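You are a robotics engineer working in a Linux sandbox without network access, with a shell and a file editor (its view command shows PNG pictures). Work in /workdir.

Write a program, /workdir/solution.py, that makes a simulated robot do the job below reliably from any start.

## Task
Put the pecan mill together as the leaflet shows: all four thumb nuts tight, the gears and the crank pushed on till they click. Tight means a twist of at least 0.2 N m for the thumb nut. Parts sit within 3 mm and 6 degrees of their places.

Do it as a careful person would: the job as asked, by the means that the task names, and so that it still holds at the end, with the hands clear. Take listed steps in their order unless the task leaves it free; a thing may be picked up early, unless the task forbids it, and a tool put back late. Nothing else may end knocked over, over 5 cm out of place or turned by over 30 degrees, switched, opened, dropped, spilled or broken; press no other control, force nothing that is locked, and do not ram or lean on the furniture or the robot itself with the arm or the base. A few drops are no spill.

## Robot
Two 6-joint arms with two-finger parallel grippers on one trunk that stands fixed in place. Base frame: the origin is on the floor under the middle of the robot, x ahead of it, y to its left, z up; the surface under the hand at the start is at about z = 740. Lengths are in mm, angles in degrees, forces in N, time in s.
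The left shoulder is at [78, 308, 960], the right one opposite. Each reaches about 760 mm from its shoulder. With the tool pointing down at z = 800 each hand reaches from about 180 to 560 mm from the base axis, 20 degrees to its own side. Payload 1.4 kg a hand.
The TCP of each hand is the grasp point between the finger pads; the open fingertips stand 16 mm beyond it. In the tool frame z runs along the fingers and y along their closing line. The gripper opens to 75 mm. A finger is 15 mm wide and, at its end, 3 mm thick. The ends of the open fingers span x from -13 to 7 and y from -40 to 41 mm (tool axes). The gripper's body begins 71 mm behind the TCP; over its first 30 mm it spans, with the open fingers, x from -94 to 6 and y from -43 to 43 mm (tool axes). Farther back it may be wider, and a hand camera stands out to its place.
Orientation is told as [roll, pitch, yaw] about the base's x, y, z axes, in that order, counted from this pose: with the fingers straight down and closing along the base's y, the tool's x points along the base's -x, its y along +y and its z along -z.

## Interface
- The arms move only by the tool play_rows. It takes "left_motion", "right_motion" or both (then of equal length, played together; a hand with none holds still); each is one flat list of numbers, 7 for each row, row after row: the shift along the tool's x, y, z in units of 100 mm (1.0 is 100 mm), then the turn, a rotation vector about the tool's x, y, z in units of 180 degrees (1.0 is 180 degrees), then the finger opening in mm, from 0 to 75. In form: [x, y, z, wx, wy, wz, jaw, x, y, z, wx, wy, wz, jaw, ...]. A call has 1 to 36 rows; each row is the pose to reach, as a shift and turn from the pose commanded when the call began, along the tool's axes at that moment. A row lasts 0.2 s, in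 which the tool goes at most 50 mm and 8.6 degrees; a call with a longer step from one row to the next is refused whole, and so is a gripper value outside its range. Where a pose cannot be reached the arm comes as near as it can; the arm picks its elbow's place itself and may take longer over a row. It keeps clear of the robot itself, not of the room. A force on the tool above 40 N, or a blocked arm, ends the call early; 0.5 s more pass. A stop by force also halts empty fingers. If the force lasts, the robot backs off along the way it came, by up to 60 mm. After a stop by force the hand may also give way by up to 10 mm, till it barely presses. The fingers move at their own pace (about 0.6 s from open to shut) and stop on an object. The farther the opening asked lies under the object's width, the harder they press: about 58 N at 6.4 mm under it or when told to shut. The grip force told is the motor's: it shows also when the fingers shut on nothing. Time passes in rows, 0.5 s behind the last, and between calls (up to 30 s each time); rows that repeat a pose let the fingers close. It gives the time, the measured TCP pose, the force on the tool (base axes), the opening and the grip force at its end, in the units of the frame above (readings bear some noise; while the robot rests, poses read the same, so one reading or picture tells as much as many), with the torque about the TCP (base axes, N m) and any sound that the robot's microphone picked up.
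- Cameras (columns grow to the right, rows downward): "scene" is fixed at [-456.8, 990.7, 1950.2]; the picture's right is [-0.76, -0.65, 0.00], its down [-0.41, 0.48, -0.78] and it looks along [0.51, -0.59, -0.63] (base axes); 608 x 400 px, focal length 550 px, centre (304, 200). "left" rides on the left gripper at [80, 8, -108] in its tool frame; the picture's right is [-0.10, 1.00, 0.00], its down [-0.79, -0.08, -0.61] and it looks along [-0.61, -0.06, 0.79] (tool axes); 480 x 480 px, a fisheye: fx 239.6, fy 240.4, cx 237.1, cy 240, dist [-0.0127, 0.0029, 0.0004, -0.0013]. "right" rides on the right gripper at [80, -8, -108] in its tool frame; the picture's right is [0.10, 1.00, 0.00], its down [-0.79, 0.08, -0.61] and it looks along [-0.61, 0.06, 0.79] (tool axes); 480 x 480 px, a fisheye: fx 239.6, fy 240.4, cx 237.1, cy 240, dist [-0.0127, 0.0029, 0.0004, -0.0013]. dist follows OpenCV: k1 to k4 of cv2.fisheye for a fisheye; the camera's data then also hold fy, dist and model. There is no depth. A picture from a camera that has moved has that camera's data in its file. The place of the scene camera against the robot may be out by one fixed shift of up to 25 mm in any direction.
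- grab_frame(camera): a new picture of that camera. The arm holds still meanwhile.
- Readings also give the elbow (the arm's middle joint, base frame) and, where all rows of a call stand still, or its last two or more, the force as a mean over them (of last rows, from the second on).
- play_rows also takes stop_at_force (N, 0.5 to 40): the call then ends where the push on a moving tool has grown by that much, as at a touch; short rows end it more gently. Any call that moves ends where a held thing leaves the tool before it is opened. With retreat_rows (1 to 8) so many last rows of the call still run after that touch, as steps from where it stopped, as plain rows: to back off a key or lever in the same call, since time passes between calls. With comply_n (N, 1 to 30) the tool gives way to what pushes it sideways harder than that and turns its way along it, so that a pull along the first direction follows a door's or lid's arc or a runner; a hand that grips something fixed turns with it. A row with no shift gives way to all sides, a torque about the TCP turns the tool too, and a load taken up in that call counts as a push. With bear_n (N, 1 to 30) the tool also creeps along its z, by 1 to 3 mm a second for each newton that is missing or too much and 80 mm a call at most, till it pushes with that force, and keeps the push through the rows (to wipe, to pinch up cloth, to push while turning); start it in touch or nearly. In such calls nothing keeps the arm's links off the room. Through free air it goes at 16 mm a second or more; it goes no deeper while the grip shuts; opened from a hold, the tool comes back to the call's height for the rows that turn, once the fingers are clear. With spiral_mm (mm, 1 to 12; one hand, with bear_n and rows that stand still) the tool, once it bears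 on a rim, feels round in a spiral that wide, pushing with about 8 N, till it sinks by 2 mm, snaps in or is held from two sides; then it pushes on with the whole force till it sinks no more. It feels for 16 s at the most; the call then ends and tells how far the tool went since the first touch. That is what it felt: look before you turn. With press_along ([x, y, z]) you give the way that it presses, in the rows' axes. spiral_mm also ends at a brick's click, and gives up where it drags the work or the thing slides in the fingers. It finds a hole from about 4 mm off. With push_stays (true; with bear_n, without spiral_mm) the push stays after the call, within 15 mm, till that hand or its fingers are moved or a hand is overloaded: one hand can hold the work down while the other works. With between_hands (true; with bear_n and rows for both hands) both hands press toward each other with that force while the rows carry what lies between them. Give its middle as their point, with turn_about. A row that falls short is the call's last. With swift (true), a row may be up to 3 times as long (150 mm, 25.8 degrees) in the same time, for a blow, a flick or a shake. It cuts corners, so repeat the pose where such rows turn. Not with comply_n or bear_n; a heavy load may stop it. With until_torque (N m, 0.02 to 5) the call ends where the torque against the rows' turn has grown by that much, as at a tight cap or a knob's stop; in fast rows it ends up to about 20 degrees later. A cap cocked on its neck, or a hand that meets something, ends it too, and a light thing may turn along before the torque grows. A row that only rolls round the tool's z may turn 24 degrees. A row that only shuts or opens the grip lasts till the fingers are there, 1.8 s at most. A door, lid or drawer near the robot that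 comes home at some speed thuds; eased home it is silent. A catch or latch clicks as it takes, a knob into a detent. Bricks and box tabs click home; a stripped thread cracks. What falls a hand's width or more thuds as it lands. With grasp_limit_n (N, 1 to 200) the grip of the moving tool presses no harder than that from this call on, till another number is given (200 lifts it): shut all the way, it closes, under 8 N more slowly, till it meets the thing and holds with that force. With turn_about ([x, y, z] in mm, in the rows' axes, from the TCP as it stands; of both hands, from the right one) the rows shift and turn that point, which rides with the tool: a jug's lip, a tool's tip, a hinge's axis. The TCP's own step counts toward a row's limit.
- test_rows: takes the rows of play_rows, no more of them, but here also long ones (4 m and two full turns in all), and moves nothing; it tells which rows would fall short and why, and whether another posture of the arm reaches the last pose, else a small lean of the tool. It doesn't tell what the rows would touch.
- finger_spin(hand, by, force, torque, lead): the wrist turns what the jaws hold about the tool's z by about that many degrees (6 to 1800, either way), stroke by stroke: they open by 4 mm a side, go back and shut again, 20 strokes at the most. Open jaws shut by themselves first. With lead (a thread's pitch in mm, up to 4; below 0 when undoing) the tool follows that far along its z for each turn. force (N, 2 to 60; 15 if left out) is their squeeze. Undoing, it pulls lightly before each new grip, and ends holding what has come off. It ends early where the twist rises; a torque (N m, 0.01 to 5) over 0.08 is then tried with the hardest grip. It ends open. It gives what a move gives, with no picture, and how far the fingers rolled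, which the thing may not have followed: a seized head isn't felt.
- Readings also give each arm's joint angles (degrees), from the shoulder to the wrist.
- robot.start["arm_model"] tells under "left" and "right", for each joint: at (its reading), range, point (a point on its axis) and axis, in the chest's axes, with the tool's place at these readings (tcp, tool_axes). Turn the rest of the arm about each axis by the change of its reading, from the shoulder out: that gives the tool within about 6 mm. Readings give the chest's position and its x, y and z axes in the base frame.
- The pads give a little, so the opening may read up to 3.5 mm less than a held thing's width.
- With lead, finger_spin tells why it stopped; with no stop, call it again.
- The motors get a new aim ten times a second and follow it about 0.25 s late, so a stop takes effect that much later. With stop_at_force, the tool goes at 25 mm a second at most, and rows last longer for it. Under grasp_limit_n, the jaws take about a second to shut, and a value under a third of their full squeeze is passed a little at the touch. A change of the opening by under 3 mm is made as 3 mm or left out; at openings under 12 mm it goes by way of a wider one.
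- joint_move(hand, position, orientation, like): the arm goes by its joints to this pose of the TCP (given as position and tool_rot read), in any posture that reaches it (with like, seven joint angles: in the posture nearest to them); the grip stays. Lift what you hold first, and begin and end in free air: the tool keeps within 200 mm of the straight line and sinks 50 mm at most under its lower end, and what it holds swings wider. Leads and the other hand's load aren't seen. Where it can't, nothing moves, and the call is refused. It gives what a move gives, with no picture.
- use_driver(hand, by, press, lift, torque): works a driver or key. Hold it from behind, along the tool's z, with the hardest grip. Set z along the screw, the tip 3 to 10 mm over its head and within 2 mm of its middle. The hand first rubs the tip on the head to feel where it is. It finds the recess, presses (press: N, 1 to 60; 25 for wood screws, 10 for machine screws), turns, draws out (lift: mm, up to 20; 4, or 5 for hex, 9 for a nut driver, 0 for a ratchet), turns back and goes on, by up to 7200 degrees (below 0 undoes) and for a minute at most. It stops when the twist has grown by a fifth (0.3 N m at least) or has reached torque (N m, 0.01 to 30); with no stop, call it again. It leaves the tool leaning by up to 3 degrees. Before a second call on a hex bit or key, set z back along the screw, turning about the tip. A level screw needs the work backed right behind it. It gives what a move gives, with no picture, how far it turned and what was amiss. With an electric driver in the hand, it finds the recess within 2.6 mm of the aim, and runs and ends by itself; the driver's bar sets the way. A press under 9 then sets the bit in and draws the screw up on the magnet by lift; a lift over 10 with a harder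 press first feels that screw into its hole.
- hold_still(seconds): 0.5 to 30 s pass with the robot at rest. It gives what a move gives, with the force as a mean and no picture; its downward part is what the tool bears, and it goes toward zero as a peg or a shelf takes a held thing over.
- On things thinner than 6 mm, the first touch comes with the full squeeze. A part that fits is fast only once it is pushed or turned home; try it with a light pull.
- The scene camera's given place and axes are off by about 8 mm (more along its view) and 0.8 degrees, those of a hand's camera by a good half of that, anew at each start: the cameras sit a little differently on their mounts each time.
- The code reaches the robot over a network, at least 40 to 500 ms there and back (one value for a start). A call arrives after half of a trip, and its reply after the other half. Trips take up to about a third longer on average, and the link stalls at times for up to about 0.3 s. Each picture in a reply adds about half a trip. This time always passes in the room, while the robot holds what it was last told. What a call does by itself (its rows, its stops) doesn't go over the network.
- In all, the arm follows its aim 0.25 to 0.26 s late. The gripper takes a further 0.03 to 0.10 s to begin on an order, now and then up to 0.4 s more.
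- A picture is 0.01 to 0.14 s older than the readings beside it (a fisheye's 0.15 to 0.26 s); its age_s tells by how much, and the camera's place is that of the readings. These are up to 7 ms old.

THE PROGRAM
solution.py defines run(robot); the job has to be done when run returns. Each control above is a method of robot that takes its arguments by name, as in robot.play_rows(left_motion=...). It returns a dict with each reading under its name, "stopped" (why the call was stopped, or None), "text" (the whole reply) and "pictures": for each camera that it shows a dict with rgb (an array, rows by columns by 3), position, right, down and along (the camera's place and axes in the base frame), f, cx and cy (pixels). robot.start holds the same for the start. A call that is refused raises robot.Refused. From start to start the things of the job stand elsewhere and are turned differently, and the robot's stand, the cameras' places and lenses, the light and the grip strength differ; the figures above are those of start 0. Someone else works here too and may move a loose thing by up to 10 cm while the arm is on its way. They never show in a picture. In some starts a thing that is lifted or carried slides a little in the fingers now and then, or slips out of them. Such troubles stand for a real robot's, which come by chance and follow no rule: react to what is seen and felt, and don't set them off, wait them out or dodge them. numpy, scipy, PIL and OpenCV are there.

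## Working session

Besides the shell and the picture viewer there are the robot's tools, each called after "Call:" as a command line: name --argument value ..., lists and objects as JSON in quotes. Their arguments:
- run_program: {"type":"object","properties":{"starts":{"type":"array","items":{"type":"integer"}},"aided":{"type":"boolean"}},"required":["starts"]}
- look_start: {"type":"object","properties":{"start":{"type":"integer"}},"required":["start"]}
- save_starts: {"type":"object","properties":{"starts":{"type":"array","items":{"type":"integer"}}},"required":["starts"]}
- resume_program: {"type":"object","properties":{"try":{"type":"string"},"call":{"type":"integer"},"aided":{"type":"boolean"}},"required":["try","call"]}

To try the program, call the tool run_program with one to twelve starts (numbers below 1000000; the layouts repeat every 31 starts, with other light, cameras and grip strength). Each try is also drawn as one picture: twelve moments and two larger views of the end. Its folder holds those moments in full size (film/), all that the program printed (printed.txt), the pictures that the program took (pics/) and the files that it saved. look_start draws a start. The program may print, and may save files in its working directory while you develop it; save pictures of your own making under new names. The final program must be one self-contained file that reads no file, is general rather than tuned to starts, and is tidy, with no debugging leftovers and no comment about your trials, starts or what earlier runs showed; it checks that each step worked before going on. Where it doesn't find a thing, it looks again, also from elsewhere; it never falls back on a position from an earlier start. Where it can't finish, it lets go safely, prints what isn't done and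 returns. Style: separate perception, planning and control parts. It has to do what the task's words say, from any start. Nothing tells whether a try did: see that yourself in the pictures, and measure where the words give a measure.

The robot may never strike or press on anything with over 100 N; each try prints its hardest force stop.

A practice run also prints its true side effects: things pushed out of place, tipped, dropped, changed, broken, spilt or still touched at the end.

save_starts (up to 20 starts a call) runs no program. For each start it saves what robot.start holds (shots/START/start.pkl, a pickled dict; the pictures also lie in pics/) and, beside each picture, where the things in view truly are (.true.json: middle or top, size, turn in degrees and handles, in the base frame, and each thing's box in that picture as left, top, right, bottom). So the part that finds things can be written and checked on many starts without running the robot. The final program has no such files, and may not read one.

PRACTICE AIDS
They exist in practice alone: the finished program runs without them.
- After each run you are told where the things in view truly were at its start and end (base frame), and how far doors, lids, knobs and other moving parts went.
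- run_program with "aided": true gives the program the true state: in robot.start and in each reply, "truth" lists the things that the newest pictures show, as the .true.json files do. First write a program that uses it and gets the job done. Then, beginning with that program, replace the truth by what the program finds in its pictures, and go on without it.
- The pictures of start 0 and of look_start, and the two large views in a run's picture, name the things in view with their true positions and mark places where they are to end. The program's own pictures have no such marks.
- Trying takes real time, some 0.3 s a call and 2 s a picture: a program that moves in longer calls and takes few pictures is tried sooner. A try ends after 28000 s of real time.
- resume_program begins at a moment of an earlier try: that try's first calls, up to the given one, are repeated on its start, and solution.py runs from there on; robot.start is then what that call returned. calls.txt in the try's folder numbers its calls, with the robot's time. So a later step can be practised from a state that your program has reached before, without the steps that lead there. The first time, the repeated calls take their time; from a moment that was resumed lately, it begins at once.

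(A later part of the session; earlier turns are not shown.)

```bash
cd /workdir && cat src/66_fitting* src/54_millplan* src/70_job*
```

```text
# ---------------------------------------------------------------- control: work on the mill

DRAG_FORCE, DRAG_RADIUS = 9.0, 0.075  # the frame's friction on the bench (N), and how far from its middle that acts (m)
DRAG_GIVE = 6.0  # mm by which the arm and the grip give way in a drag


def grasp_mill(shop, hand, tool, jaw):
    """Shuts a hand on the mill at a pose in its axes. Gives the mill's place as that hand sees it."""
    shop.go(hand, shop.bench.mill @ tool @ shift(z=-50), jaw)
    planned = shop.bench.mill
    mill = shop.look_at_mill(hand, hand.look())
    if gap(planned, mill)[0] > 15:
        raise Trouble("the mill stands a little elsewhere")
    hand.glide(mill @ tool, pace=3)
    hand.grip(0)
    if hand.width < EMPTY:
        raise Trouble("the fingers have missed the mill")
    return mill


def drag(shop, way):
    """Slides the frame along a way, or along as much of it as one grip allows. False if no grip allows any."""
    bench = shop.bench
    arm, grip, count = plan_drag(shop.arms, bench, way, bench.clutter)
    if not arm:
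        arm, grip, count = plan_drag(shop.arms, bench, way, [])
    if not arm:
        return False
    log("drag", arm.side, grip.width, count, len(way), "to", way[count - 1][:2, 3].round(), round(yaw_of(way[count - 1])))  #D
    hand = shop.call(arm)
    held = inv(upright(grasp_mill(shop, hand, grip.tool, grip.width + 18))) @ hand.tool
    places = [blend(a, b, share) for a, b in zip(way, way[1:count]) for share in (0.5, 1)]
    far, wide = gap(*places[-2:])
    beyond, extra = blend(*places[-2:], 1 + DRAG_GIVE / (far + 1.3 * wide + 0.5)), np.zeros(3)
    places += [beyond] * 5
    try:
        for here, there in zip([way[0]] + places, places):
            if here is not there:
                step, angle = (there - here)[:3, 3] / 1000, np.radians(wrap(yaw_of(there) - yaw_of(here)))
                rate = np.hypot(np.linalg.norm(step), DRAG_RADIUS * angle) + 1e-6
                force = DRAG_FORCE * step / rate
                torque = DRAG_FORCE * DRAG_RADIUS ** 2 * angle / rate + np.cross(-there[:3, :3] @ held[:3, 3] / 1000, force)[2]
            pull = force + np.r_[extra[:2], 6.0]
            hand.lean(there @ held, pull, (torque + extra[2]) * Z + np.cross(-0.025 * Z, pull))
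            rise = (hand.tool - there @ held)[2, 3]
            miss = np.r_[(there @ held - hand.tool)[:2, 3], wrap(yaw_of(there) - yaw_of(hand.tool @ inv(held)))]
            extra = np.clip(0.95 * extra + miss * (0.15, 0.15, 0.06) * (2 if there is beyond else 1), (-12, -12, -1.2), (12, 12, 1.2))
            log("  drag", miss, round(rise, 1), extra, hand.read("force"), hand.width, true_mill_now(shop))  #D
            if np.linalg.norm(miss[:2]) > 60:
                raise Trouble("the mill does not follow the hand")
            if rise > 10:  # it begins to tip
                hand.lean(shift(z=-rise) @ shift(*-0.1 * rise * force) @ hand.tool, np.zeros(3))
                break
            if there is beyond and np.linalg.norm(miss * (1, 1, 1.3)) < 3.5:
                break
    finally:
        bench.mill = upright(hand.tool @ inv(held))
        hand.release(grip.width + 18)
    bench.mill = upright(shop.look_at_mill(hand, hand.look(), 8, 3))
    return True


def stand_mill(shop):
    """Stands the frame where the hands reach all its seats, and clears the room round it."""
    bench, goal, drags, reconsidered = shop.bench, None, 0, False
    for _ in range(16):
        if holder(shop):
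            set_aside(shop, holder(shop), bench.mill, footprint((LANE, bench.mill)))
        drags *= goal is not None
        shove = plan_shove(shop.arms, bench, goal, drags)
        if not shove:
            raise Trouble("there is no place for the mill within reach")
        goal = shove.way[-1]
        log("shove", goal[:2, 3].round(), round(yaw_of(goal)), len(shove.way), [p.kind.name for p in shove.in_the_way])  #D
        for part in dict.fromkeys(shove.in_the_way + stranded(shop.arms, bench, goal, bench.loose)):
            if not move_aside(shop, part, goal, shove.kept_free) and part in shove.in_the_way:
                bench.fixed.append(part)
        if any(part in bench.fixed for part in shove.in_the_way):
            goal = None
        elif sum(gap(bench.mill, goal)) < 0.1:
            if reconsidered or not hemmed_in(shop.arms, bench):
                return
            goal, reconsidered = None, True
        elif (drags := drags + 1) > 5 or not drag(shop, shove.way):
            bench.shunned.append(goal)
            goal = None
    raise Trouble("the mill does not come to its place")


HOPS = (0, 3, -3, 6, 0, -6)  # mm toward the camera, which tells a held part's distance the least


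class Insertion:
    """A held part on its way into a seat."""

    def __init__(self, hand, seat, mill, stop):
        self.hand, self.seat, self.grip = hand, seat, hand.hold.grip.tool
        self.goal, self.out, self.probes = mill @ stop, mill[:3, :3] @ seat.out, 0
        self.across = unit(np.cross(self.out, (self.goal @ self.grip @ hand.arm.mount - self.goal)[:3, 3] + 0.1 * X))

    @property
    def short(self):
        return self.out @ (self.hand.tool @ inv(self.grip) - self.goal)[:3, 3]

    def move_to(self, short):
        self.hand.glide(shift(*short * self.out) @ self.goal @ self.grip, pace=2.5)

    def probe(self, hop, short):
        """Hops aside and feels round in a spiral, pressing lightly and twisting to and fro. True if the part sinks."""
        step, shares = hop * np.cross(self.across, self.out), np.linspace(0, 1, 27)[1:]
        place = shift(*step + short * self.out) @ self.goal
        if self.probes:
            self.hand.glide(shift(*4 * self.out) @ self.hand.tool, shift(*4 * self.out) @ place @ self.grip, pace=2)
        places = [pose(place[:3, 3] + 4.5 * r * turn(self.out, angle) @ self.across,
                       turn(self.out, self.seat.twist * r * np.sin(np.radians(1.7 * angle))) @ place[:3, :3])
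                  for r, angle in zip(np.sqrt(shares) * np.minimum(1, 13 * (1 - shares)), 810 * shares + 110 * self.probes)]
        self.hand.follow(self.hand.arm.joints(np.array(places) @ self.grip), -min(1.7 + 0.4 * self.probes, 3) * self.out)
        self.probes += 1
        log("  probe", hop, round(self.short, 1), self.goal[:3, :3].T @ (self.hand.tool @ inv(self.grip) - shift(*short * self.out) @ self.goal)[:3, 3])  #D
        if self.short < short - 3:
            self.goal = shift(*step) @ self.goal
        return self.short < short - 3

    def feel_in(self):
        """Lets the part in along its way, feeling round wherever it catches. True if it gets there."""
        for _ in range(30):
            aim = max(self.short - 8, -3)
            self.move_to(aim)
            short = self.short
            log("  in", round(aim, 1), round(short, 1), self.goal[:3, :3].T @ (self.hand.tool @ inv(self.grip) - shift(*short * self.out) @ self.goal)[:3, 3])  #D
            if short > max(aim + 4, 2):
                for hop in HOPS[:max(10 - self.probes, 0)]:
                    if self.probe(hop, short):
                        break
                    if self.seat.kind is not NUT and self.is_in():
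                        return True
                else:
                    break
            elif aim == -3:
                break
        return self.is_in()

    def is_in(self):
        """A picture tells the depth too roughly to show that a part has gone onto a stud or a shaft."""
        return self.short < self.seat.play and (self.seat not in NUT_SEATS + PRESS_SEATS or self.is_captive())

    def is_captive(self):
        """True if the part stays where it is when it is pushed lightly to all sides."""
        here, sides = self.hand.tool, np.array([self.across, np.cross(self.across, self.out)])
        ends = []
        for side in (sides[0], -sides[0], sides[1], -sides[1]):
            self.hand.glide(shift(*8 * side) @ here, pace=3)
            ends.append((self.hand.tool - here)[:3, 3] @ side)
        forth, back = np.reshape(ends, (2, 2)).T
        log("  captive", forth, back, round(self.short, 1))  #D
        self.hand.glide(shift(*(forth - back) / 2 @ sides) @ here, pace=3)
        return max(forth + back) < (7 if self.seat.kind is NUT else 9)

    def draw_out(self):
        """Draws the part back out with a light pull. False if it sticks."""
        while (short := self.short) < self.seat.lead - 4:
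            with suppress(Trouble):
                self.move_to(min(short + 10, self.seat.lead + 3))
            log("  out", round(self.short, 1))  #D
            if self.short < short + 2:
                return False
        return True


def take_aim(shop, hand):
    """Measures the held part and the mill in one picture, and gives the mill's place."""
    view = hand.look()
    if check_hold(hand, view):
        raise Trouble(f"the {hand.hold.kind.name} has slid in the fingers")
    return shop.look_at_mill(hand, view)


def look_from_aside(shop, hand, mill):
    """Lets the other hand measure a held part against the mill. A hand's own camera tells its distance and lean but roughly."""
    hold, helper, bench = hand.hold, shop.other(hand), shop.bench
    place, fingers = hand.tool @ inv(hold.grip.tool), (hand_shape(round(hand.width)), hand.tool)
    spot = apply(place, hold.kind.shape.centre)
    choices = shop.vantages(helper, spot, CLOSE, bench.things())
    rays = spot - (helper.arm.tool(choices) @ helper.arm.mount)[:, :3, 3]
    merits = abs(unit(rays) @ hand.tool[:3, 1]) - np.linalg.norm(rays, axis=1) / 600
    for joints in choices[np.argsort(-merits)[:30:10]]:
        with suppress(NoWay, Stopped):
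            shop.go(helper, joints, SLIM)
            view = helper.look()
            there, mill_match = sight_mill(view, bench, shop.calibration, [(hold.kind.shape, place), fingers])
            tool, match = sight_grip(view, hold.kind, hold.grip.tool, there @ inv(mill) @ hand.tool, fingers[0], bench.things())
            log("  aside", round(merits.max(), 2), round(mill_match, 2), round(match, 2), pose_step(inv(hold.grip.tool) @ tool))  #D
            if mill_match > 0.45 and match > 0.75:
                hold.grip, hold.taken, hold.doubt = hold.grip._replace(tool=tool), tool, 0.3
                break
    shop.park(helper)


def insert(shop, hand, seat, stop):
    """Brings a held part to its stop, and gives that insertion."""
    hold, mill, mouth = hand.hold, shop.bench.mill, seat.lead * seat.out
    log("insert", seat.kind.name, hand.name, "z", (mill @ stop @ hold.grip.tool)[:3, 2])  #D

    def out_by(step):
        return mill @ shift(*step) @ stop @ hold.grip.tool

    shop.go(shop.call(hand.arm), out_by(seat.hover))
    for again in range(3):
        mill = take_aim(shop, hand)
        if again or hold.doubt > 1:
            look_from_aside(shop, hand, mill)
        hand.arrive(out_by(0.7 * mouth + 0.3 * seat.hover), 0.7 * mill[:3, :3] @ (mouth - seat.hover))
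        mill = take_aim(shop, hand)
        hand.glide(out_by(0.2 * mouth + 0.8 * seat.hover), out_by(mouth), pace=3)
        log("  mouth", apply(inv(mill) @ hand.tool @ inv(hold.grip.tool), seat.kind.shape.centre), true_seat(shop, seat, shift(*mouth) @ stop))  #D
        insertion = Insertion(hand, seat, mill, stop)
        with suppress(Trouble):
            if insertion.feel_in():
                return insertion
        if hand.width < EMPTY:
            raise PartAstray(Part(seat.kind, mill @ stop))
        if not insertion.draw_out() and insertion.short < seat.play + 3:
            return insertion
        hand.glide(out_by(seat.hover), pace=3)
    hold.lost = True
    raise Awkward(f"the {seat.kind.name} does not go in")


def look_at_seat(shop, view, seat, wanted):
    """The mill's place in a picture, and the step from a wanted place to a part that has been put in, if that shows."""
    bench = shop.bench
    mill = shop.look_at_mill(shop.hand(view.arm), view)
    seen, match = sight_part(view, seat.kind, mill @ bench.seated[seat], bench.things(seat), spread(2, 3, 3, 2, 2, 2))
    log("  confirm", seat.kind.name, round(match, 2), pose_step(inv(mill @ wanted) @ seen), true_seat(shop, seat, wanted))  #D
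    return mill, pose_step(inv(mill @ wanted) @ seen) if match > {NUT: 0.72, LID: 0.98}.get(seat.kind, 0.6) else None


def shows_seated(shop, seat, hand=None):
    """Whether a part that has been let go shows in its seat: from where a hand is, or else from elsewhere."""
    bench, left = shop.bench, shop.bench.seated[seat]
    limits = {NUT: (4, 4, 4, 5, 5), LID: (3, 3, 3, 3, 3)}.get(seat.kind, (5, 5, 9, 90, 90))

    def sits(view):
        for stop in [seat.place, left] if seat.kind is CRANK else [left]:  # a crank swings down
            bench.seated[seat] = stop
            with suppress(MillAstray):
                offset = look_at_seat(shop, view, seat, stop)[1]
                if offset is not None and (seat is BOX_START or np.all(abs(offset[:5]) < limits)):
                    return True
        return False

    return bool(hand and sits(hand.look())) or any(map(sits, shop.gaze_near((bench.mill @ left)[:3, 3], 5)))


def lies_askew(shop, seat):
    """Whether a part shows on the mill near its seat. If so, it is noted as a loose part."""
    bench = shop.bench
    for view in shop.gaze_near((bench.mill @ seat.place)[:3, 3], 5, CLOSE):
        mill = shop.look_at_mill(shop.hand(view.arm), view)
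        seen, match = max((sight_part(view, seat.kind, mill @ seat.place @ turned, bench.things(), spread(10, 10, 4, 6, 6, 8))
                           for turned in SPINS[:6]), key=lambda sight: sight[1])
        log("  askew", round(match, 2), pose_step(inv(mill @ seat.place) @ seen), true_seat(shop, seat, seat.place))  #D
        if match > 1.05:
            bench.add(seat.kind, bench.mill @ inv(mill) @ seen)
            return True
    return False


def confirm(shop, seat, hand=None):
    """Makes sure that a part which has been felt to go into its seat has stayed there."""
    if not shows_seated(shop, seat, hand):
        stop = shop.bench.seated.pop(seat)
        if seat is LID_SEAT and lies_askew(shop, seat):
            raise Trouble("the lid lies askew on the hopper")
        shop.search([(shop.bench.mill @ stop)[:3, 3]])
        if seat.kind not in shop.lacking():
            raise Trouble(f"the {seat.kind.name} has not stayed in its place")
        print(f"The {seat.kind.name} has been felt to go in; no picture shows it there, and none elsewhere.")
        log("UNSEEN", seat.kind.name)  #D
        shop.bench.seated[seat] = stop


def put_in(shop, seat):
    """Fetches a part, brings it into its seat and lets it go there."""
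    if seat in shop.bench.seated:
        return confirm(shop, seat)
    hand, stop = fetch(shop, seat)
    shop.link.heard = ""
    insertion = insert(shop, hand, seat, stop)
    if seat in PRESS_SEATS:
        press_home(shop, insertion)
        stop = shift(*-3 * seat.out) @ stop
    dev_askew(shop, hand, seat)  #D
    shop.bench.seated[seat], shop.bench.turned[seat] = stop, 0.0
< truncated lines 295-428 >
... 2, SWEEP_JAW, not first) or 0.0 for first in firsts]
        for _ in range(4):
            rises = []
            for first, free in zip(firsts, idle):
                twist = self.make(first, first + 2, 0, not first)
                log("  hard", first, round(self.turned, 1), twist and round(twist - free, 2), "w", self.hand.width, true_nut(DEV.shop, DEV.seat))  #D
                if twist is None or self.hand.width < 19:
                    return False
                rises.append(twist - free)
                if rises[-1] > 1.4 * TIGHT or min([0, *rises][-2:]) > TIGHT:
                    return True
        return False


def screw_down(shop, seat):
    """Runs a nut down its stud and tightens it."""
    bench = shop.bench
    if seat not in bench.seated:
        put_in(shop, seat)
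    sweep = plan_sweep(shop.arms, seat, bench.mill, bench.obstacles(seat))
    if not sweep.arm:
        raise OutOfReach("no hand can turn the thumb nut")
    hand, entry = shop.call(sweep.arm), sweep.tools[sweep.entry]
    log("screw", hand.name, len(sweep.tools), "tilt", round(np.degrees(np.arccos(-entry[2, 2]))))  #D
    DEV.shop, DEV.seat = shop, seat  #D
    shop.go(hand, bench.mill @ shift(z=SWEEP_HOVER) @ entry, SWEEP_JAW)
    mill = shop.look_at_mill(hand, hand.look())
    hand.arrive(mill @ shift(z=NUT_RISE + 13) @ entry, -8 * Z)
    mill = shop.look_at_mill(hand, hand.look())
    hand.glide(mill @ shift(z=NUT_RISE) @ entry, pace=2.5)
    strokes = Strokes(hand, seat, mill, sweep, bench.turned.get(seat, 0.0))
    try:
        strokes.run_down()
        tight = strokes.turned > 5 and strokes.tighten()
    finally:
        bench.turned[seat] = min(strokes.turned, 5.5)
        hand.relax()
        hand.grip(SWEEP_JAW)
        hand.glide(*(mill @ sweep.tools[np.linspace(strokes.at, sweep.entry, 6).round().astype(int)]),
                   mill @ shift(z=SWEEP_HOVER) @ entry, pace=8)
    bench.seated[seat] = shift(z=strokes.height) @ seat.place
    if not tight and not shows_seated(shop, seat, hand):
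        raise PartAstray(Part(NUT, bench.mill @ bench.seated.pop(seat)))
    if not tight:
        raise Awkward("the thumb nut does not come tight")
# ---------------------------------------------------------------- planning: where the mill should stand

Shove = namedtuple("Shove", "way in_the_way kept_free")
BASE = Shape([box((-100, 100), (-76, 64), (0, FLOOR))])
LANE = Shape([box((-45, 45), (-190, -76), (0, FLOOR))])  # where the catch box is brought in
HARD_SEATS = [*WHITE_SEATS, *ROLLER_SEATS, *PRESS_SEATS, BOX_PUSH, BOX_START, *BLUE_SEATS, *NUT_SEATS]


def first_seat(kind):
    return BOX_START if kind is BOX else next(seat for seat in LEAFLET if seat.kind is kind)


def within_reach(arms, mill, limit, done):
    """True if the hands get at all seats but those that are done, with some room to spare before the chest."""
    def obstacles(seat):
        return [(ROBOT, shift(x=10))] + before(seat, mill)[1:]

    done = [*done, BOX_START, BOX_PUSH] if BOX_SEAT in done else done
    return (all(seat_costs(arms, seat, mill, obstacles(seat))[:, seat.kind.handy | (seat.kind is CRANK)].min()
                - grip_costs(seat.kind)[seat.serving].min() < limit for seat in HARD_SEATS if seat not in done)
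            and all(plan_sweep(arms, seat, mill, obstacles(seat)).arm for seat in NUT_SEATS if PRESS_SEATS[0] not in done))


def stranded(arms, bench, mill, parts, margin=12.0):
    """Those of some loose parts that the mill, standing at a place or a margin nearer, will keep the hands from in their turn."""
    def kept_from(part):
        last = [first_seat(part.kind), *[seat for seat in LEAFLET if seat.kind is part.kind is not BOX]][-1]
        nearer = shift(*margin * unit((part.place - mill)[:3, 3] * (1, 1, 0))) @ mill
        return not any_picks(arms, part, before(last, nearer) + bench.cradles)

    return [part for part in parts if gap(part.place, mill)[0] < 300 and kept_from(part)]


def hemmed_in(arms, bench):
    """The loose parts that the hands would reach, but for the mill."""
    return [part for part in stranded(arms, bench, bench.mill, bench.loose, 0.0) if any_picks(arms, part, [(ROBOT, np.eye(4))] + bench.cradles)]


def plan_aside(arms, bench, holds, mill, kept_free, least=1.0):
    """Where to lay a part that must not stay where it is, with the mill to stand at a place."""
    part = holds[0].part
    seat = first_seat(part.kind)
    onward = np.minimum(seat_costs(arms, seat, mill, before(seat, mill)), np.where(part.kind.handy, 6, np.inf))
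    room = bench.room([part], kept_free)
    for clutter in (bench.clutter, []):
        obstacles = bench.obstacles(part) + before(seat, mill)[1:] + clutter
        put = plan_rest(arms, holds, onward, room, (part.place[:2, 3] + (380, 0)) / 2, obstacles, least)
        if put.hold:
            return put
    return NO_PUT


def stretch(mills):
    """By how much the mill stands too far from the shoulders, or its front too near the chest or averted, at a rough count."""
    def spans(*places):
        return np.array([[(mills @ place)[:, :2, 3] - arm_base(side)[:2] for place in places] for side in SIGNS])

    far = np.linalg.norm(spans(*[seat.place for seat in WHITE_SEATS + ROLLER_SEATS]), axis=-1).min(axis=0).max(axis=0)
    studs, front = spans(*[seat.place for seat in NUT_SEATS]), spans(shift(y=-300))[:, 0]
    behind = np.sum(unit(studs) * mills[:, :2, 0], axis=-1) * np.sign(STUDS)[:, :1]
    nuts = (np.linalg.norm(studs, axis=-1) - np.interp(behind, (-0.5, 0, 0.5), (600, 545, 475))).min(axis=0).max(axis=0)
    facing = np.sum(unit(front) * mills[:, :2, 1], axis=-1).max(axis=0)
    return np.max([far - 525, nuts, 4 * (138 - front[0, :, 0]), -900 * (facing + 0.5), 4 * (350 - mills[:, 0, 3])], axis=0)


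def flat_ways(start, goal):
    """Ways over the bench between two places: shifting and turning at once, or one after the other."""
    step, angle = goal[:3, 3] - start[:3, 3], wrap(yaw_of(goal) - yaw_of(start))
    shares = np.linspace(0, 1, int(np.linalg.norm(step) / 20 + abs(angle) / 10) + 2)
    late, early = np.clip(2 * shares - 1, 0, 1), np.clip(2 * shares, 0, 1)
    for shifts, turns in ((shares, shares), (early, late), (late, early)):
        way = np.tile(start, (len(shares), 1, 1))
        way[:, :3, 3] += shifts[:, None] * step
        way[:, :3, :3] = Rotation.from_rotvec(np.radians(angle * turns)[:, None] * Z).as_matrix() @ start[:3, :3]
        yield way


def flat_distance(shape, places, points):
    """For each place of an oblong shape, the distance of points on the bench from it."""
    local = (points - places[:, None, :2, 3]) @ places[:, :2, :2]
    return np.maximum(shape.corners[:, :2].min(0) - local, local - shape.corners[:, :2].max(0)).max(axis=-1)


def shoves(bench, goals, covered):
    """For each goal of the mill that nothing fixed bars, the cheapest way there with the parts that lie in it."""
    barred = np.any([footprint(cradle) for cradle in bench.cradles] + [covered], axis=0)
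    brink = distance_transform_edt(~bench.top) > 24 / CELL
    rims = [cells & ~cv2.erode(np.uint8(cells), np.ones((3, 3))).astype(bool) for cells in (barred, brink)]
    groups = [CELLS[rim][::2] for rim in rims] + [apply(part.place, part.kind.balls[::8, :3])[:, :2] for part in bench.loose]
    points, owner = np.vstack(groups), np.repeat(np.arange(len(groups)), [len(group) for group in groups])
    near = np.linalg.norm(points - bench.mill[:2, 3], axis=1) < 480
    points, owner = points[near], owner[near]
    needed = np.minimum(12, flat_distance(BASE, bench.mill[None], points)[0] - 2)
    in_lane = ~np.isin(owner, [1] + [2 + k for k, part in enumerate(bench.loose) if part.kind is BOX])
    for index, goal in enumerate(goals):
        lane = set(owner[in_lane & (flat_distance(LANE, goal[None], points)[0] < np.where(owner, 6, -6))])
        options = []
        for way in flat_ways(bench.mill, goal) if 0 not in lane else ():
            hit = lane | set(owner[flat_distance(BASE, way, points).min(axis=0) < needed])
            if not hit & ({0, 1} | {2 + k for k, part in enumerate(bench.loose) if part in bench.fixed}):
                options.append((index, way, [bench.loose[k - 2] for k in hit]))
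        if options:
            yield min(options, key=lambda option: len(option[2]))


def coverings(covered):
    """The cells that do not look bare: all of them, those in large patches, which cannot be mere glare, and none."""
    _, labels, patches, _ = cv2.connectedComponentsWithStats(np.uint8(covered))
    return covered, covered & (patches[labels, cv2.CC_STAT_AREA] * CELL ** 2 > 2000), covered & False


def shove_along(way, in_the_way):
    swept = [footprint((BASE, a), (BASE, b)) for a, b in zip(way, way[1:])] + [footprint((LANE, way[-1]))]
    return Shove(way, in_the_way, np.any(swept, axis=0))


def plan_shove(arms, bench, goal, drags):
    """A way for the mill to where the hands reach all its seats; it may also stay. After some drags to a goal, near it will do."""
    if goal is not None:
        far, wide = gap(bench.mill, goal)
        limit = 2.4 + 1.1 * drags if far > 6 or wide > 3 else 8
        there = far < 14 + 2 * drags and wide < 6 and within_reach(arms, bench.mill, limit, bench.seated)
        for covered in coverings(bench.covered):
            for _, way, in_the_way in shoves(bench, np.array([bench.mill, goal][not there:]), covered):
                return shove_along(way, in_the_way)
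    goals = np.array([bench.mill] + [flat_pose(x, y, yaw, TABLE) for x in range(360, 500, 15) for y in range(-250, 270, 25)
                                     for yaw in range(-225, 50, 15)])
    far, wide = gap(bench.mill, goals)
    costs = (far + wide > 0) + far / 150 + wide / 60 + np.maximum(stretch(goals) + 20, 0) / 20
    costs += sum(5 * (np.add(*gap(place, goals) * np.array([[1], [2]])) < 60) for place in bench.shunned)
    order = np.argsort(np.where(stretch(goals) < 20, costs, np.inf))[:1300]
    every, large, none = coverings(bench.covered)
    awkward = hemmed_in(arms, bench) + [part for part in bench.loose if part.kind in ROLLERS]
    for covered, limit, wary in ((every, 2.4, True), (large, 2.4, True), (large, 5, True), (large, 5, False), (none, 5, False)):
        options = sorted(shoves(bench, goals[order], covered), key=lambda option: costs[order[option[0]]] + 0.8 * len(option[2]))
        for _, way, in_the_way in options[:20]:
            if within_reach(arms, way[-1], limit, bench.seated) and not (wary and stranded(arms, bench, way[-1], awkward)):
                return shove_along(way, in_the_way)
    return None


def plan_drag(arms, bench, way, clutter):
    """The arm and the grip that take the mill the farthest along a way, and how many of its places that covers."""
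    best, obstacles = (np.inf, None, None, 0), [(ROBOT, np.eye(4))] + bench.things(*bench.seated)[1:] + clutter
    tools = np.array([grip.tool for grip in MILL.grips])
    tipping = max(abs(unit((inv(a) @ b)[:3, 3])[1]) for a, b in zip(way, way[1:])) * (tools[:, 2, 3] - 112) / 8
    for arm in arms:
        costs = strain(arm, backed(way[0] @ tools, (0, 20, 50)), 30, bench.obstacles() + clutter) + grip_costs(MILL)
        for count in range(2, len(way) + 1):
            step = np.concatenate([(way[count - 2] @ tools)[:, None], backed(way[count - 1] @ tools, (0, 45))], axis=1)
            costs = np.maximum(costs, strain(arm, step, 30, obstacles, 4.0) + grip_costs(MILL))
            rating = (costs + tipping).min() - 10 * count / len(way)
            if rating < best[0]:
                best = rating, arm, MILL.grips[(costs + tipping).argmin()], count
    return best[1:]
# ---------------------------------------------------------------- the job

def recover(shop, troubles):
    """Brings the hands and what is known of the bench in order again after a step has gone wrong in some ways."""
    spots, bench, trouble = [], shop.bench, troubles[-1]
    if isinstance(trouble, PartAstray):
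        bench.loose = [part for part in bench.loose if part is not trouble.part]
        spots.append(trouble.part.place[:3, 3])
    for hand in shop.hands:
        if hand.hold and hand.width < EMPTY:
            spots.append(hand.tool[:3, 3])
            hand.hold = None
        if not hand.hold and abs(hand.goal - PARK).max() > 5:
            if hand.jaw == 0:
                hand.grip(hand.width + 12)
            hand.withdraw(30)
    if isinstance(trouble, MillAstray):
        ways = shop.locate_mill([]).place @ SPINS[::12]  # seated parts hide what tells its front from its back
        bench.mill = ways[gap(bench.mill, ways)[1].argmin()]
    hand = holder(shop)
    if hand and len(troubles) % 3 == 0:
        bench.spurned.append((hand.arm, hand.hold.meant))
        hand.hold.lost = True
    if hand and (hand.hold.lost or not has_hold(hand, hand.hold.grip.width)):
        put_back(shop, hand)
    elif spots and shop.lacking():
        shop.search(spots)
    if isinstance(trouble, OutOfReach) or isinstance(trouble, Awkward) and sum(isinstance(t, Awkward) for t in troubles) % 2 == 0:
        bench.shunned.append(bench.mill)
        stand_mill(shop)


def attempt(shop, step, *arguments):
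    """Does a step, and tries again when it goes wrong."""
    troubles = []
    for hand in shop.hands:
        hand.bumps.clear()
    while len(troubles) < 12:
        try:
            if troubles and shop.bench:
                recover(shop, troubles)
            return step(shop, *arguments)
        except Trouble as trouble:
            troubles.append(trouble)
            print(f"Trying again: {trouble}.")
            log("TROUBLE", trouble, trace=True)  #D
    raise troubles[-1]


def steps():
    """The job's steps in the leaflet's order, each with what it is called."""
    yield "finding the parts", Shop.survey
    yield "standing the frame within reach", stand_mill
    for seat in LEAFLET:
        yield f"putting the {seat.kind.name} in", put_in, BOX_START if seat is BOX_SEAT else seat
        if seat is BOX_SEAT:
            yield "sliding the catch box home", slide_box_home
        if seat in NUT_SEATS:
            yield "tightening the thumb nut", screw_down, seat


def clear_away(shop):
    """Lays down what is still held, and takes the hands out of the way."""
    if holder(shop):
        put_back(shop, holder(shop))
    for hand in shop.hands:
        shop.park(hand)


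def run(robot):
    shop, left = Shop(robot), list(steps())
    shop, left = dev_begin(robot, shop, left)  #D
    try:
        while left:
            dev_step(shop, left)  #D
            if dev_attempt(shop, left): continue  #D
            attempt(shop, *left[0][1:])
            left.pop(0)
    except Trouble as trouble:
        print(f"Giving up: {trouble}. Not done: {'; '.join(step[0] for step in left)}.")
    try:
        attempt(shop, clear_away)
    except Trouble as trouble:
        print(f"The hands are not clear: {trouble}.")
    if not left:
        print("The mill is put together.")
    dev_end(shop)  #D
```

```bash
cd /workdir && sed -n 292,432p src/66_fitting.py
```

```text
        stop = shift(*-3 * seat.out) @ stop
    dev_askew(shop, hand, seat)  #D
    shop.bench.seated[seat], shop.bench.turned[seat] = stop, 0.0
    let_go(hand)
    hand.withdraw()
    confirm(shop, seat, hand)


def box_shows_home(shop, views):
    offsets = [look_at_seat(shop, view, BOX_START, BOX_SEAT.place)[1] for view in views]
    return abs(np.median([offset[1] for offset in offsets if offset is not None] or [np.inf])) < 2


def slide_box_home(shop):
    """Pushes the catch box all the way in with both fingertips, steering it to the middle."""
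    bench = shop.bench
    if BOX_START not in bench.seated:
        put_in(shop, BOX_START)
    costs = onward_costs(shop.arms, BOX_PUSH, bench, BOX_START)
    if costs.min() == np.inf:
        raise OutOfReach("no hand reaches the catch box's front")
    side, k = np.unravel_index(costs.argmin(), costs.shape)
    hand, push = shop.call(shop.arms[side]), BOX_PUSH.kind.grips[k]
    log("push", hand.name, (bench.mill @ push.tool)[:3, 2], round(costs.min(), 1))  #D
    shop.go(hand, bench.mill @ shift(*BOX_PUSH.hover) @ BOX_SEAT.place @ push.tool, push.width + SEAT_SLACK)
    mill, offset = look_at_seat(shop, hand.look(), BOX_START, BOX_SEAT.place)
    if offset is None:
        offset = pose_step(inv(BOX_SEAT.place) @ bench.seated[BOX_START])
    way = [mill @ shift(share * offset[0], y) @ BOX_SEAT.place @ push.tool for share, y in ((1, offset[1]), (0, -6), (0, 2))]
    hand.glide(*way, pace=3)
    hand.lean(way[-1], 4.5 * mill[:3, 1])
    left = -(inv(mill) @ hand.tool @ inv(push.tool) - BOX_SEAT.place)[1, 3]
    if push.width < 0 and left < -12:  # the shut fingers have slid off the knob, onto the box's front
        left += KNOB_OUT
    if left > -7:
        bench.seated[BOX_START] = shift(y=-max(left, 0)) @ BOX_SEAT.place
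    hand.withdraw(35)
    log("  pushed", round(left, 1))  #D
    if not (-7 < left < 2.5 or box_shows_home(shop, [hand.look()])
            or box_shows_home(shop, shop.gaze_near((mill @ BOX_SEAT.place)[:3, 3] - 45 * mill[:3, 1], 4, CLOSE))):
        bench.spurned.append((hand.arm, push))
        raise Awkward("the catch box does not slide home")
    bench.seated[BOX_SEAT] = bench.seated.pop(BOX_START)


def press_against(shop, insertion, brace):
    """Pushes a part on, harder and harder, while the other hand holds the mill at a pose in its axes, if one is given."""
    hand, helper, out = insertion.hand, shop.other(insertion.hand), insertion.out
    try:
        if brace is not None:
            grasp_mill(shop, helper, brace, BRACE_JAW)
        steady = helper.tool
        for again in range(2):
            if again:
                insertion.probe(0, insertion.short)
            home = shift(*-3 * out) @ hand.tool
            for force in range(8, 18 if brace is None else 36, 4):
                if brace is not None and force % 8 == 0:
                    helper.lean(steady, bracing(-(force + 2) * out))
                hand.lean(home, -force * out)
                log("  press", force, brace is not None, (hand.tool - home)[:3, 3], hand.read("force"), (helper.tool - steady)[:3, 3], shop.link.heard)  #D
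                if shop.link.clicked:
                    return
            hand.relax()
            helper.relax()
    finally:
        hand.relax()
        if helper.jaw in (0, BRACE_JAW) and brace is not None:
            helper.release(BRACE_JAW)


def press_home(shop, insertion):
    """Pushes a held gear or crank on till it clicks, while the other hand steadies the mill by its hopper."""
    hand, helper, failure = insertion.hand, shop.other(insertion.hand), OutOfReach
    hand.relax()
    choices = plan_braces(helper.arm, shop.bench.mill, hand.arm, hand.tool)
    log("  braces", len(choices), "short", round(insertion.short, 1), shop.link.heard)  #D
    for brace in choices[:5:2] + [None]:
        if not shop.link.clicked and failure is OutOfReach:
            with suppress(Trouble):
                press_against(shop, insertion, brace)
                failure = OutOfReach if brace is None else Awkward
    if not shop.link.clicked:
        with suppress(Trouble):
            shop.park(helper)
        if insertion.draw_out():
            hand.hold.lost = True
            raise failure(f"the {hand.hold.kind.name} does not click")
        print(f"The {hand.hold.kind.name} holds against a pull, but no click has been heard.")


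NUT_PITCH, NUT_RISE, TIGHT = 1.1, 7.0, 0.3  # mm a turn; mm from the thread's start to the plate; N m
LIGHT_JAW = 23.5  # holds a nut lightly enough to slip on it when it is snug


class Strokes:
    """Clockwise strokes on a nut, through some of a sweep's poses."""

    def __init__(self, hand, seat, mill, sweep, turned):
        self.hand, self.axis, self.tools, self.at, self.turned = hand, mill @ seat.place, mill @ sweep.tools, sweep.entry, turned
        self.deeper = 0.0  # mm by which the fingers reach beyond their poses

    @property
    def height(self):
        """How far the nut has yet to come down, by the count of its turns."""
        return max(0.0, NUT_RISE - NUT_PITCH * self.turned)

    def make(self, first, last, jaw, anew=True):
        """Goes back with open fingers, if anew, and then forth. Gives the twist at the end, or None if the fingers have slipped off."""
        tools = shift(z=self.height) @ self.tools @ shift(z=self.deeper)
        way, low = [self.hand.arm.joints(shift(z=-dip) @ tools) for dip in (0, 3 * (jaw == LIGHT_JAW))]
        back = [self.at, *np.linspace(self.at, first, abs(self.at - first) + 1, dtype=int)] * anew
        shut, forth = [first] * anew * (1 if jaw else 3), [*range(first + 1, last + 1), last]
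        try:
            self.hand.follow([*way[back + shut], *low[forth]], jaw=[SWEEP_JAW] * len(back) + [jaw] * len(shut + forth))
        except Stopped:
            self.at = int(abs(way - self.hand.joints).max(axis=1).argmin())
            return None
        self.at, self.turned = last, self.turned + (jaw < SWEEP_JAW) * (last - first) * SWEEP_STEP / 360
        return self.hand.twist(self.axis)

    def run_down(self):
        """Turns the nut with a light grip till it is snug. Fingers that catch only its rim reach deeper."""
        idle = self.make(0, len(self.tools) - 1, SWEEP_JAW) or 0.0
        while self.turned < 8:
            twist = self.make(0, len(self.tools) - 1, LIGHT_JAW)
            log("  stroke", round(self.turned, 1), twist and round(twist - idle, 2), "w", self.hand.width)  #D
            slipped = twist is None or self.hand.width < LIGHT_JAW + 0.5
            if slipped and self.turned < 5.9 and self.deeper < 6:
                self.deeper += 2
            elif slipped or twist - idle > 0.12 and self.turned > 5:
                return

    def tighten(self):
        """Turns the nut with the hardest grip, bit by bit, till it resists enough. True if it does."""
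        firsts = range(0, len(self.tools) - 2, 2)
        idle = [self.make(first, first + 2, SWEEP_JAW, not first) or 0.0 for first in firsts]
        for _ in range(4):
            rises = []
            for first, free in zip(firsts, idle):
                twist = self.make(first, first + 2, 0, not first)
```

```bash
cd /workdir && cat src/60_control.py src/62_shop.py
```

```text
# ---------------------------------------------------------------- control: one arm

FRICTION = np.array([0.22, 0.7, 0.42, 0.45, 0.45, 0.45])  # degrees by which each joint trails its aim


class Trouble(Exception):
    """A step has not worked out."""


class Stopped(Trouble):
    """The robot has ended a move early."""


class NoWay(Trouble):
    """A hand cannot get to a pose."""


class OutOfReach(Trouble):
    """The hands cannot work at a seat as the mill stands."""


class Awkward(Trouble):
    """A step has not worked out in a way that the arm's posture may have to do with."""


class MillAstray(Trouble):
    """The mill does not show where it should."""


class PartAstray(Trouble):
    def __init__(self, part):
        super().__init__(f"the {part.kind.name} is not where it was")
        self.part = part


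class Link:
    """The robot, with its newest readings and the sounds that it has heard."""

    def __init__(self, robot):
        self.robot, self.reply, self.heard = robot, robot.start, ""

    def play(self, **arguments):
        """Plays rows. Gives why they have ended early, if they have."""
        self.reply = self.robot.play_rows(**arguments)
        self.heard += "".join(line for line in self.reply["text"].splitlines() if "heard" in line)
        count_call(self.reply)  #D
        return self.reply["stopped"] or next((line for line in self.reply["text"].splitlines() if "out of reach" in line), None)

    @property
    def clicked(self):
        return "snap" in self.heard or "click" in self.heard

    def move(self, hand, tool, joints):
        """Sends a hand to a pose by its joints. False if the robot refuses."""
        angles = Rotation.from_matrix(tool[:3, :3] * (-1, 1, -1)).as_euler("xyz", degrees=True)
        try:
            self.reply = self.robot.joint_move(hand=hand, position=tool[:3, 3].tolist(), orientation=angles.tolist(),
                                               like=np.insert(joints, 2, 0).tolist())
        except self.robot.Refused:
            log("  refused", str(sys.exc_info()[1])[:150])  #D
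            return False
        count_call(self.reply)  #D
        return not self.reply["stopped"]

    def picture(self, camera):
        count_call(None)  #D
        return self.robot.grab_frame(camera=camera)["pictures"][camera]


class Hand:
    """One arm and its gripper. Poses are true ones.

    Rows count from `aim`, which is what the soft joints were last told. It is `adrift` while it is known but roughly.
    """

    def __init__(self, link, name):
        self.link, self.name, self.side, self.jaw, self.hold = link, name, SIDES[name], OPEN, None
        self.aim, self.goal, self.adrift, self.trim = self.joints, self.joints, True, np.zeros(6)
        self.bumps, self.lookouts = [], []  # joint positions at which it has been stopped, and from which it has looked round
        self.arm = Arm(self.side, inv(self.read_pose) @ camera_pose(link.reply["pictures"][name]))

    def read(self, what):
        return np.array(self.link.reply[f"{self.name}_{what}"], float)

    @property
    def read_pose(self):
        rotation = Rotation.from_euler("xyz", self.read("tool_rot"), degrees=True).as_matrix()
        return pose(self.read("position"), rotation * (-1, 1, -1))

    @property
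    def joints(self):
        told = np.delete(self.read("joint angles"), 2)
        return told + np.clip(np.nan_to_num(solve(self.side, self.read_pose) - told), -0.05, 0.05)

    @property
    def tool(self):
        return self.arm.tool(self.joints)

    @property
    def lag(self):
        return gap(self.tool, self.arm.tool(self.goal))[0]

    @property
    def width(self):
        return float(self.read("grip_width"))

    def twist(self, axis):
        """The torque that the hand bears about the z axis of a pose."""
        lever = (self.tool - axis)[:3, 3] / 1000
        return (self.read("wrist_torque") + np.cross(lever, self.read("force"))) @ axis[:3, 2]

    def rows(self, aims, jaws):
        here = inv(chain(self.side, self.aim)[1])
        steps = pose_step(here @ chain(self.side, np.array(aims))[1])
        return np.c_[steps / (100, 100, 100, 180, 180, 180), jaws].ravel().tolist()

    def fine_steps(self, aims, last, millimetres=48.0, degrees=8.4):
        """For each aim the steps through joint space, each short enough for a row, that lead to it."""
        steps = []
        for aim in aims:
            for count in range(1, 200):
                way = last + np.linspace(0, 1, count + 1)[:, None] * (aim - last)
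                tools = chain(self.side, way)[1]
                far, wide = gap(tools[:-1], tools[1:])
                if far.max() < millimetres and wide.max() < degrees:
                    break
            steps.append(way[1:])
            last = aim
        return steps

    def play(self, aims, jaw=None):
        """Runs through joint aims, with one opening for all or for each."""
        steps = self.fine_steps(np.clip(aims, LIMITS[:, 0], LIMITS[:, 1]), self.aim)
        jaws = np.broadcast_to(np.clip(self.jaw if jaw is None else jaw, 0, OPEN), len(steps))
        aims, jaws = np.vstack(steps), np.repeat(jaws, [len(s) for s in steps])
        for k in range(0, len(aims), 36):
            rows = slice(k, k + 36)
            stop = self.link.play(**{f"{self.name}_motion": self.rows(aims[rows], jaws[rows])})
            if stop:
                log("  STOP", self.name, "at", self.joints, "rows", aims[rows][0], aims[rows][-1], [l for l in self.link.reply["text"].splitlines() if "reach" in l or "stop" in l][:2])  #D
                self.note_stop(stop, np.vstack([self.aim, aims[rows]]), jaws[rows])
                raise Stopped(f"the {self.name} arm stopped: {stop}")
            self.aim, self.jaw = aims[rows][-1], float(jaws[rows][-1])

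    def note_stop(self, stop, aims, jaws):
        """Works out what the arm has last been told when rows through some aims have ended early."""
        row = min(int(re.findall(r"row (\d+)", f"{stop} row {len(jaws)}")[0]), len(jaws))
        self.aim, self.goal, self.jaw, self.adrift = self.joints, self.joints, float(jaws[row - 1]), True
        if not self.link.reply["stopped"]:  # the row has fallen short
            way = np.linspace(aims[row - 1], aims[row], 11)
            self.aim = way[np.linalg.norm(way - self.joints, axis=1).argmin()]
        self.anchor(self.straining(self.joints, np.zeros(3)))

    def anchor(self, aim):
        """Sets an aim near by outright, if the robot allows it."""
        if self.link.move(self.name, chain(self.side, aim)[1], aim):
            log("  anchor", self.name, self.aim - aim, self.joints - aim)  #D
            self.aim, self.adrift = aim, False

    def straining(self, joints, force, torque=(0, 0, 0)):
        """The aim at which the arm bears its load at a joint position, and exerts a force and a torque."""
        if np.isnan(joints).any():
            raise Awkward(f"the {self.name} arm is too short")
        weight, centre = self.hold.load if self.hold else (0.0, np.zeros(3))
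        lever = chain(self.side, joints)[1][:3, :3] @ centre / 1000
        return strained(self.side, joints, force + weight * Z, torque + np.cross(lever, weight * Z)) + self.trim

    def follow(self, way, force=(0, 0, 0), jaw=None):
        """Runs through joint positions, aiming beyond each by the joints' friction."""
        aims, at, lead = [], self.joints, np.zeros(6)
        for joints in way:
            moving = abs(joints - at) > 0.08
            at, lead = np.where(moving, joints, at), np.where(moving, np.sign(joints - at) * FRICTION, lead)
            aims.append(self.straining(joints, force) + lead)
        self.goal = np.array(way[-1])
        self.play(aims, jaw)

    def travel(self, waypoints, jaw=None, pace=35.0):
        """Goes through joint waypoints, so many mm a row, slowing down at each. The fingers move on the later half of the way."""
        self.trim, way = np.zeros(6), [self.goal]
        if self.adrift:
            self.anchor(self.straining(self.joints, np.zeros(3)))
        for steps in self.fine_steps(waypoints, self.goal, pace, pace / 5.4):
            way += list(steps[:-1])
            way += [way[-1] + (steps[-1] - way[-1]) * share for share in (0.55, 0.8, 0.93, 1.0)]
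        self.follow(way[1:], jaw=None if jaw is None else np.where(np.arange(1, len(way)) < len(way) / 2, self.jaw, jaw))
        if self.adrift or self.lag > 15:
            self.anchor(self.aim)
        if self.lag > 30:
            self.goal = self.joints
            raise Stopped(f"the {self.name} arm is held back")

    def retrace(self, waypoints):
        """Takes note of where the arm has been stopped on a way, and goes back a little along it."""
        steps = np.vstack([joint_line(a, b) for a, b in zip(waypoints, waypoints[1:])])
        reached = np.linalg.norm(steps - self.joints, axis=1).argmin()
        self.bumps += [self.joints, steps[reached]]
        self.travel([steps[max(reached - 8, 0)]], pace=14)

    def glide(self, *tools, pace=4.0, **options):
        """Moves the tool straight through poses, so many mm a row."""
        way = []
        for start, end in zip([self.arm.tool(self.goal), *tools], tools):
            far, wide = gap(start, end)
            way += [blend(start, end, s) for s in np.linspace(0, 1, int(max(far, 2 * wide) / pace) + 2)[1:]]
        self.follow(self.arm.joints(np.array(way + way[-1:])), **options)

    def arrive(self, tool, way_in, within=0.8):
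        """Comes to a pose along a short way, again and again, trimming the aim by what it misses."""
        across = np.eye(3) - 0.75 * np.outer(unit(way_in), unit(way_in))
        for _ in range(4):
            self.glide(shift(*-way_in) @ tool, tool, pace=3)
            if np.linalg.norm(across @ (self.tool - tool)[:3, 3]) < within:
                break
            self.trim = np.clip(self.trim + 0.8 * (self.goal - self.joints), -1, 1)

    def lean(self, tool, force, torque=(0, 0, 0)):
        """Builds up a push at a pose."""
        goal = self.arm.joints(tool)
        last, aim, self.goal = self.aim, self.straining(goal, force, torque), goal
        self.play([last + (aim - last) * min(1, k / 4) for k in range(1, 7)])

    def relax(self):
        """Stops pushing, where the hand is."""
        self.trim = np.zeros(6)
        with suppress(Stopped):
            self.lean(self.tool, np.zeros(3))

    def grip(self, jaw):
        self.play([self.aim] * 2, jaw)

    def withdraw(self, distance=50.0):
        """Draws back along the fingers, as far as the arm allows."""
        tools = backed(self.arm.tool(self.goal)[None], np.linspace(0, distance, 11))[0]
        free = (leeway(self.arm.joints(tools)) > 0) & (clearance(carried(tools, hand_balls(OPEN)), [(ROBOT, np.eye(4))], floor=0) > -3)
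        with suppress(Stopped):
            self.glide(tools[max(np.cumprod(free).sum() - 1, 0)], pace=6)

    def release(self, jaw):
        """Lets go of something that stands firm, and draws back."""
        self.relax()
        with suppress(Stopped):
            self.grip(jaw)
        self.withdraw()

    def look(self):
        return View(self.link.picture(self.name), self.arm, self.width)


class Hold:
    """A part in a hand: the grip as it was meant, as it was taken, and as the newest picture shows it."""

    def __init__(self, arm, part, grip, miss):
        self.arm, self.part, self.kind, self.meant = arm, part, part.kind, grip
        self.taken = grip.tool @ step_pose(miss * (1, 0, 1, 0, 1, 0))  # shutting fingers centre a part and square it
        self.grip, self.cost, self.matches, self.lost = grip._replace(tool=self.taken), 0.0, [], False
        self.doubt = 2.0 if part.kind in (WHITE, BLUE) else 1.0  # bearings show only their narrow sides

    @property
    def load(self):
        return self.kind.weight, apply(inv(self.grip.tool), self.kind.shape.centre)
# ---------------------------------------------------------------- control: getting about and looking round

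UNKNOWN = [(ROBOT, np.eye(4)), (Shape([box((-500, 1500), (-900, 900), (700, OVERHEAD - 30))]), np.eye(4))]
SLIM = 4.0  # the opening at which the fingers hide the least


class Shop:
    """Both hands, and what they know of the bench."""

    def __init__(self, robot):
        self.link = Link(robot)
        self.hands = [Hand(self.link, name) for name in SIDES]
        self.arms = [hand.arm for hand in self.hands]
        self.calibration, self.bench, self.chance = Calibration(self.arms), None, np.random.default_rng(0)

    def hand(self, arm):
        return self.hands[self.arms.index(arm)]

    def other(self, hand):
        return self.hands[hand is self.hands[0]]

    def lacking(self):
        return self.bench.lacking(*[hand.hold for hand in self.hands if hand.hold])

    @staticmethod
    def balls(hand, jaw=None):
        """Balls round a hand and what it holds, in tool axes; also with the fingers at another opening."""
        narrow, wide = sorted((round(hand.width), round(hand.width if jaw is None else jaw)))
        held = [carried(inv(hand.hold.grip.tool), hand.hold.kind.balls)] if hand.hold else []
        return np.vstack([hand_balls(wide), hand_balls(narrow)[:60 * (wide > narrow + 8):3], *held])

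    def body(self, hand):
        return arm_body(hand.side, hand.joints, hand.tool, self.balls(hand))

    def go(self, hand, goal, jaw=None):
        """Takes a hand round all that is known to a pose or to joint angles. If it meets something, it backs off."""
        if hand.jaw == 0 and not hand.hold:
            hand.release(hand.width + 12)
        start, goal = hand.goal, hand.arm.joints(goal) if goal.ndim == 2 else goal
        obstacles = (self.bench.obstacles() if self.bench else UNKNOWN) + [self.body(self.other(hand))]
        for clutter in (self.bench.clutter if self.bench else [], []) if leeway(goal) > -2 else ():
            way, lack = route(hand.arm, start, goal, self.balls(hand, jaw), obstacles + clutter, hand.bumps, self.chance, bool(hand.hold))
            if lack > 15: log("  route lacks", round(lack), way is not None and len(way), bool(clutter))  #D
            if way is not None:
                try:
                    return hand.travel(way, jaw, max(35 - lack, 14))
                except Stopped as stop:
                    if "left the tool" not in str(stop):
                        hand.retrace([start, *way])
                    raise
        raise NoWay(f"the {hand.name} hand finds no way")

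    def park(self, hand):
        if abs(hand.goal - PARK).max() > 5:
            self.go(hand, PARK)

    def call(self, arm):
        """The hand of an arm, with the other one out of its way."""
        hand = self.hand(arm)
        self.park(self.other(hand))
        return hand

    def vantages(self, hand, spot, outlook, screens):
        """Joint positions, well clear of all that is known, at which a hand sees a spot past some screens."""
        choices = lookouts(hand.arm, spot, outlook)
        tools, obstacles = hand.arm.tool(choices), self.bench.obstacles() + self.bench.clutter
        obstacles += [self.body(other) for other in self.hands if other.hold]
        clear = np.isfinite(strain(hand.arm, tools[:, None], OPEN, obstacles, 4.0))
        clear &= clearance(carried(tools, hand_balls(OPEN)), obstacles) > 25
        for shape, place in screens:
            target = apply(inv(place), [spot])
            if shape.depth(target)[0] > 5 and shape.radius > 50:
                clear[clear] = [not shape.hides(target, eye, 4.0)[0] for eye in (inv(place) @ tools[clear] @ hand.arm.mount)[:, :3, 3]]
        return choices[clear]

    def gaze(self, hand, spot, count, outlook=GAZE):
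        """Up to so many pictures of a spot, one after the other, from unlike sides."""
        if self.bench:
            choices = self.vantages(hand, spot, outlook, self.bench.things() if spot[2] < TABLE + 140 else [])
        else:
            choices = lookouts(hand.arm, spot, outlook._replace(lowest=OVERHEAD))
        for joints in spread_out(choices, [*SURVEY, *hand.lookouts[-9:]], min(count, len(choices))):
            hand.lookouts.append(joints)
            try:
                self.go(self.call(hand.arm), joints, SLIM)
            except (Stopped, NoWay):
                continue
            yield hand.look()

    def gaze_near(self, spot, count, outlook=GAZE):
        """Pictures of a spot by the free hand that is nearer to it, and by the other if these are too few."""
        hands = sorted((hand for hand in self.hands if not hand.hold), key=lambda hand: -hand.side * spot[1])
        return islice((view for hand in hands for view in self.gaze(hand, spot, count, outlook)), count)

    def overview(self):
        views = []
        for hand in self.hands:
            if not hand.hold:
                for joints in SURVEY:
                    self.go(self.call(hand.arm), joints, SLIM)
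                    views.append(hand.look())
        return views

    def fit_mounts(self, start):
        """Finds how the cameras sit on the hands."""
        views = []
        for hand in self.hands:
            own = [View(start["pictures"][hand.name], hand.arm, hand.width)]
            hand.travel([PARK], OPEN)
            own.append(hand.look())
            hand.arm.mount = inv(max((fit_mount(view) for view in own), key=lambda fit: fit.score).place)
            views += own
        return views

    def locate_mill(self, views):
        """Finds the frame from closer pictures of where some pictures show red, or of where it was. These are added to them."""
        for count in (4, 7):
            spot = spot_mill(views)[0] if views else self.bench.mill[:3, 3]
            target = spot + (TOP if self.bench else 90) * Z
            close = [view for hand in self.hands if not hand.hold for view in self.gaze(hand, target, count)]
            views += close
            mill = find_mill(close, spot, self.calibration) if close else None
            if mill:
                return mill
        raise Trouble("the mill's frame is not to be found")

    def survey(self):
        """Finds the frame, the parts and the free room on the bench."""
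        views = self.fit_mounts(self.link.robot.start) + self.overview()
        mill = self.locate_mill(views)
        finds, doubtful = take_stock(views, KIT, Bench(mill.place), self.calibration)
        places = settle(finds, self.calibration)
        self.bench = Bench(mill.place)
        for find, place in zip(finds, places):
            self.bench.add(find.kind, place)
        log("stock", self.bench.mill[:2, 3], round(yaw_of(self.bench.mill)), "lacking", [k.name for k in self.lacking()], [a.errors for a in self.arms])  #D
        self.chart(views)
        if self.lacking():
            self.search(doubtful, views)
            self.chart(views)

    def chart(self, views):
        self.bench.chart(bare_share(views, self.bench.things() + [(CHEST, np.eye(4))]) > 0.5)

    def search(self, spots, views=None):
        """Looks for the lacking parts: at some spots, and then wherever the pictures show the least."""
        views, around = ([], spots[0] if spots else None) if views is None else (views, None)
        for attempt, mark in enumerate((1.0, 0.96, 0.91, 0.85)):
            if attempt == 2 and around is not None or not (spots or views):
                views, around = views + self.overview(), None
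            for spot in spots[:2]:
                views += self.gaze_near(np.r_[spot[:2], TABLE + 10], 3, CLOSE if attempt else GAZE)
            for spot in list(least_seen(views, self.bench, 2, around)) if attempt or around is None else ():
                views += self.gaze_near(spot, 3)
            finds, spots = take_stock(views, self.lacking(), self.bench, self.calibration, around, mark=mark)
            for find in finds:
                self.bench.add(find.kind, self.inspect(find) if find.kind.tumbles and find.kind in self.bench.handled else find.place)
            log("search", attempt, len(views), [(f.kind.name, f.place[:3, 3].round(), round(f.score, 2)) for f in finds], "doubtful", np.round(spots))  #D
            if not self.lacking():
                return

    def inspect(self, find):
        """The place of a found part by pictures from close by and low down, which tell better how it lies."""
        spot = apply(find.place, find.kind.shape.centre)
        views = list(self.gaze_near(spot, 4, SIDELONG))
        views += self.gaze_near(spot, 5 - len(views), CLOSE._replace(distances=(170, 220)))
        finds = take_stock(views, {find.kind: 1}, self.bench, self.calibration, spot, 70)[0] if len(views) > 2 else []
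        log("  inspect", len(views), [(f.place[:3, 3], f.place[:3, 2] * 10, round(f.score, 2)) for f in [find, *finds]], true_all(self, find.kind))  #D
        for view in views[:3]: note(view, "inspect", ((finds or [find])[0].kind.shape, inv(view.camera) @ (finds or [find])[0].place, [view.hand]))  #D
        return (finds or [find])[0].place

    def look_at_mill(self, hand, view, sideways=3.0, yaw=1.0):
        """The mill's place as a hand sees it from where it is, which is what counts for that hand's next moves."""
        held = [(hand.hold.kind.shape, hand.tool @ inv(hand.hold.grip.tool))] if hand.hold else []
        mill, match = sight_mill(view, self.bench, self.calibration, held, sideways, yaw)
        log("  mill", hand.name, round(match, 2), pose_step(inv(self.bench.mill) @ mill))  #D
        if match < 0.4:
            raise MillAstray("the mill is not where it was")
        far, wide = gap(upright(mill), self.bench.mill)
        if far > 6 or wide > 2.5:
            self.bench.mill = upright(mill)
        return mill
```

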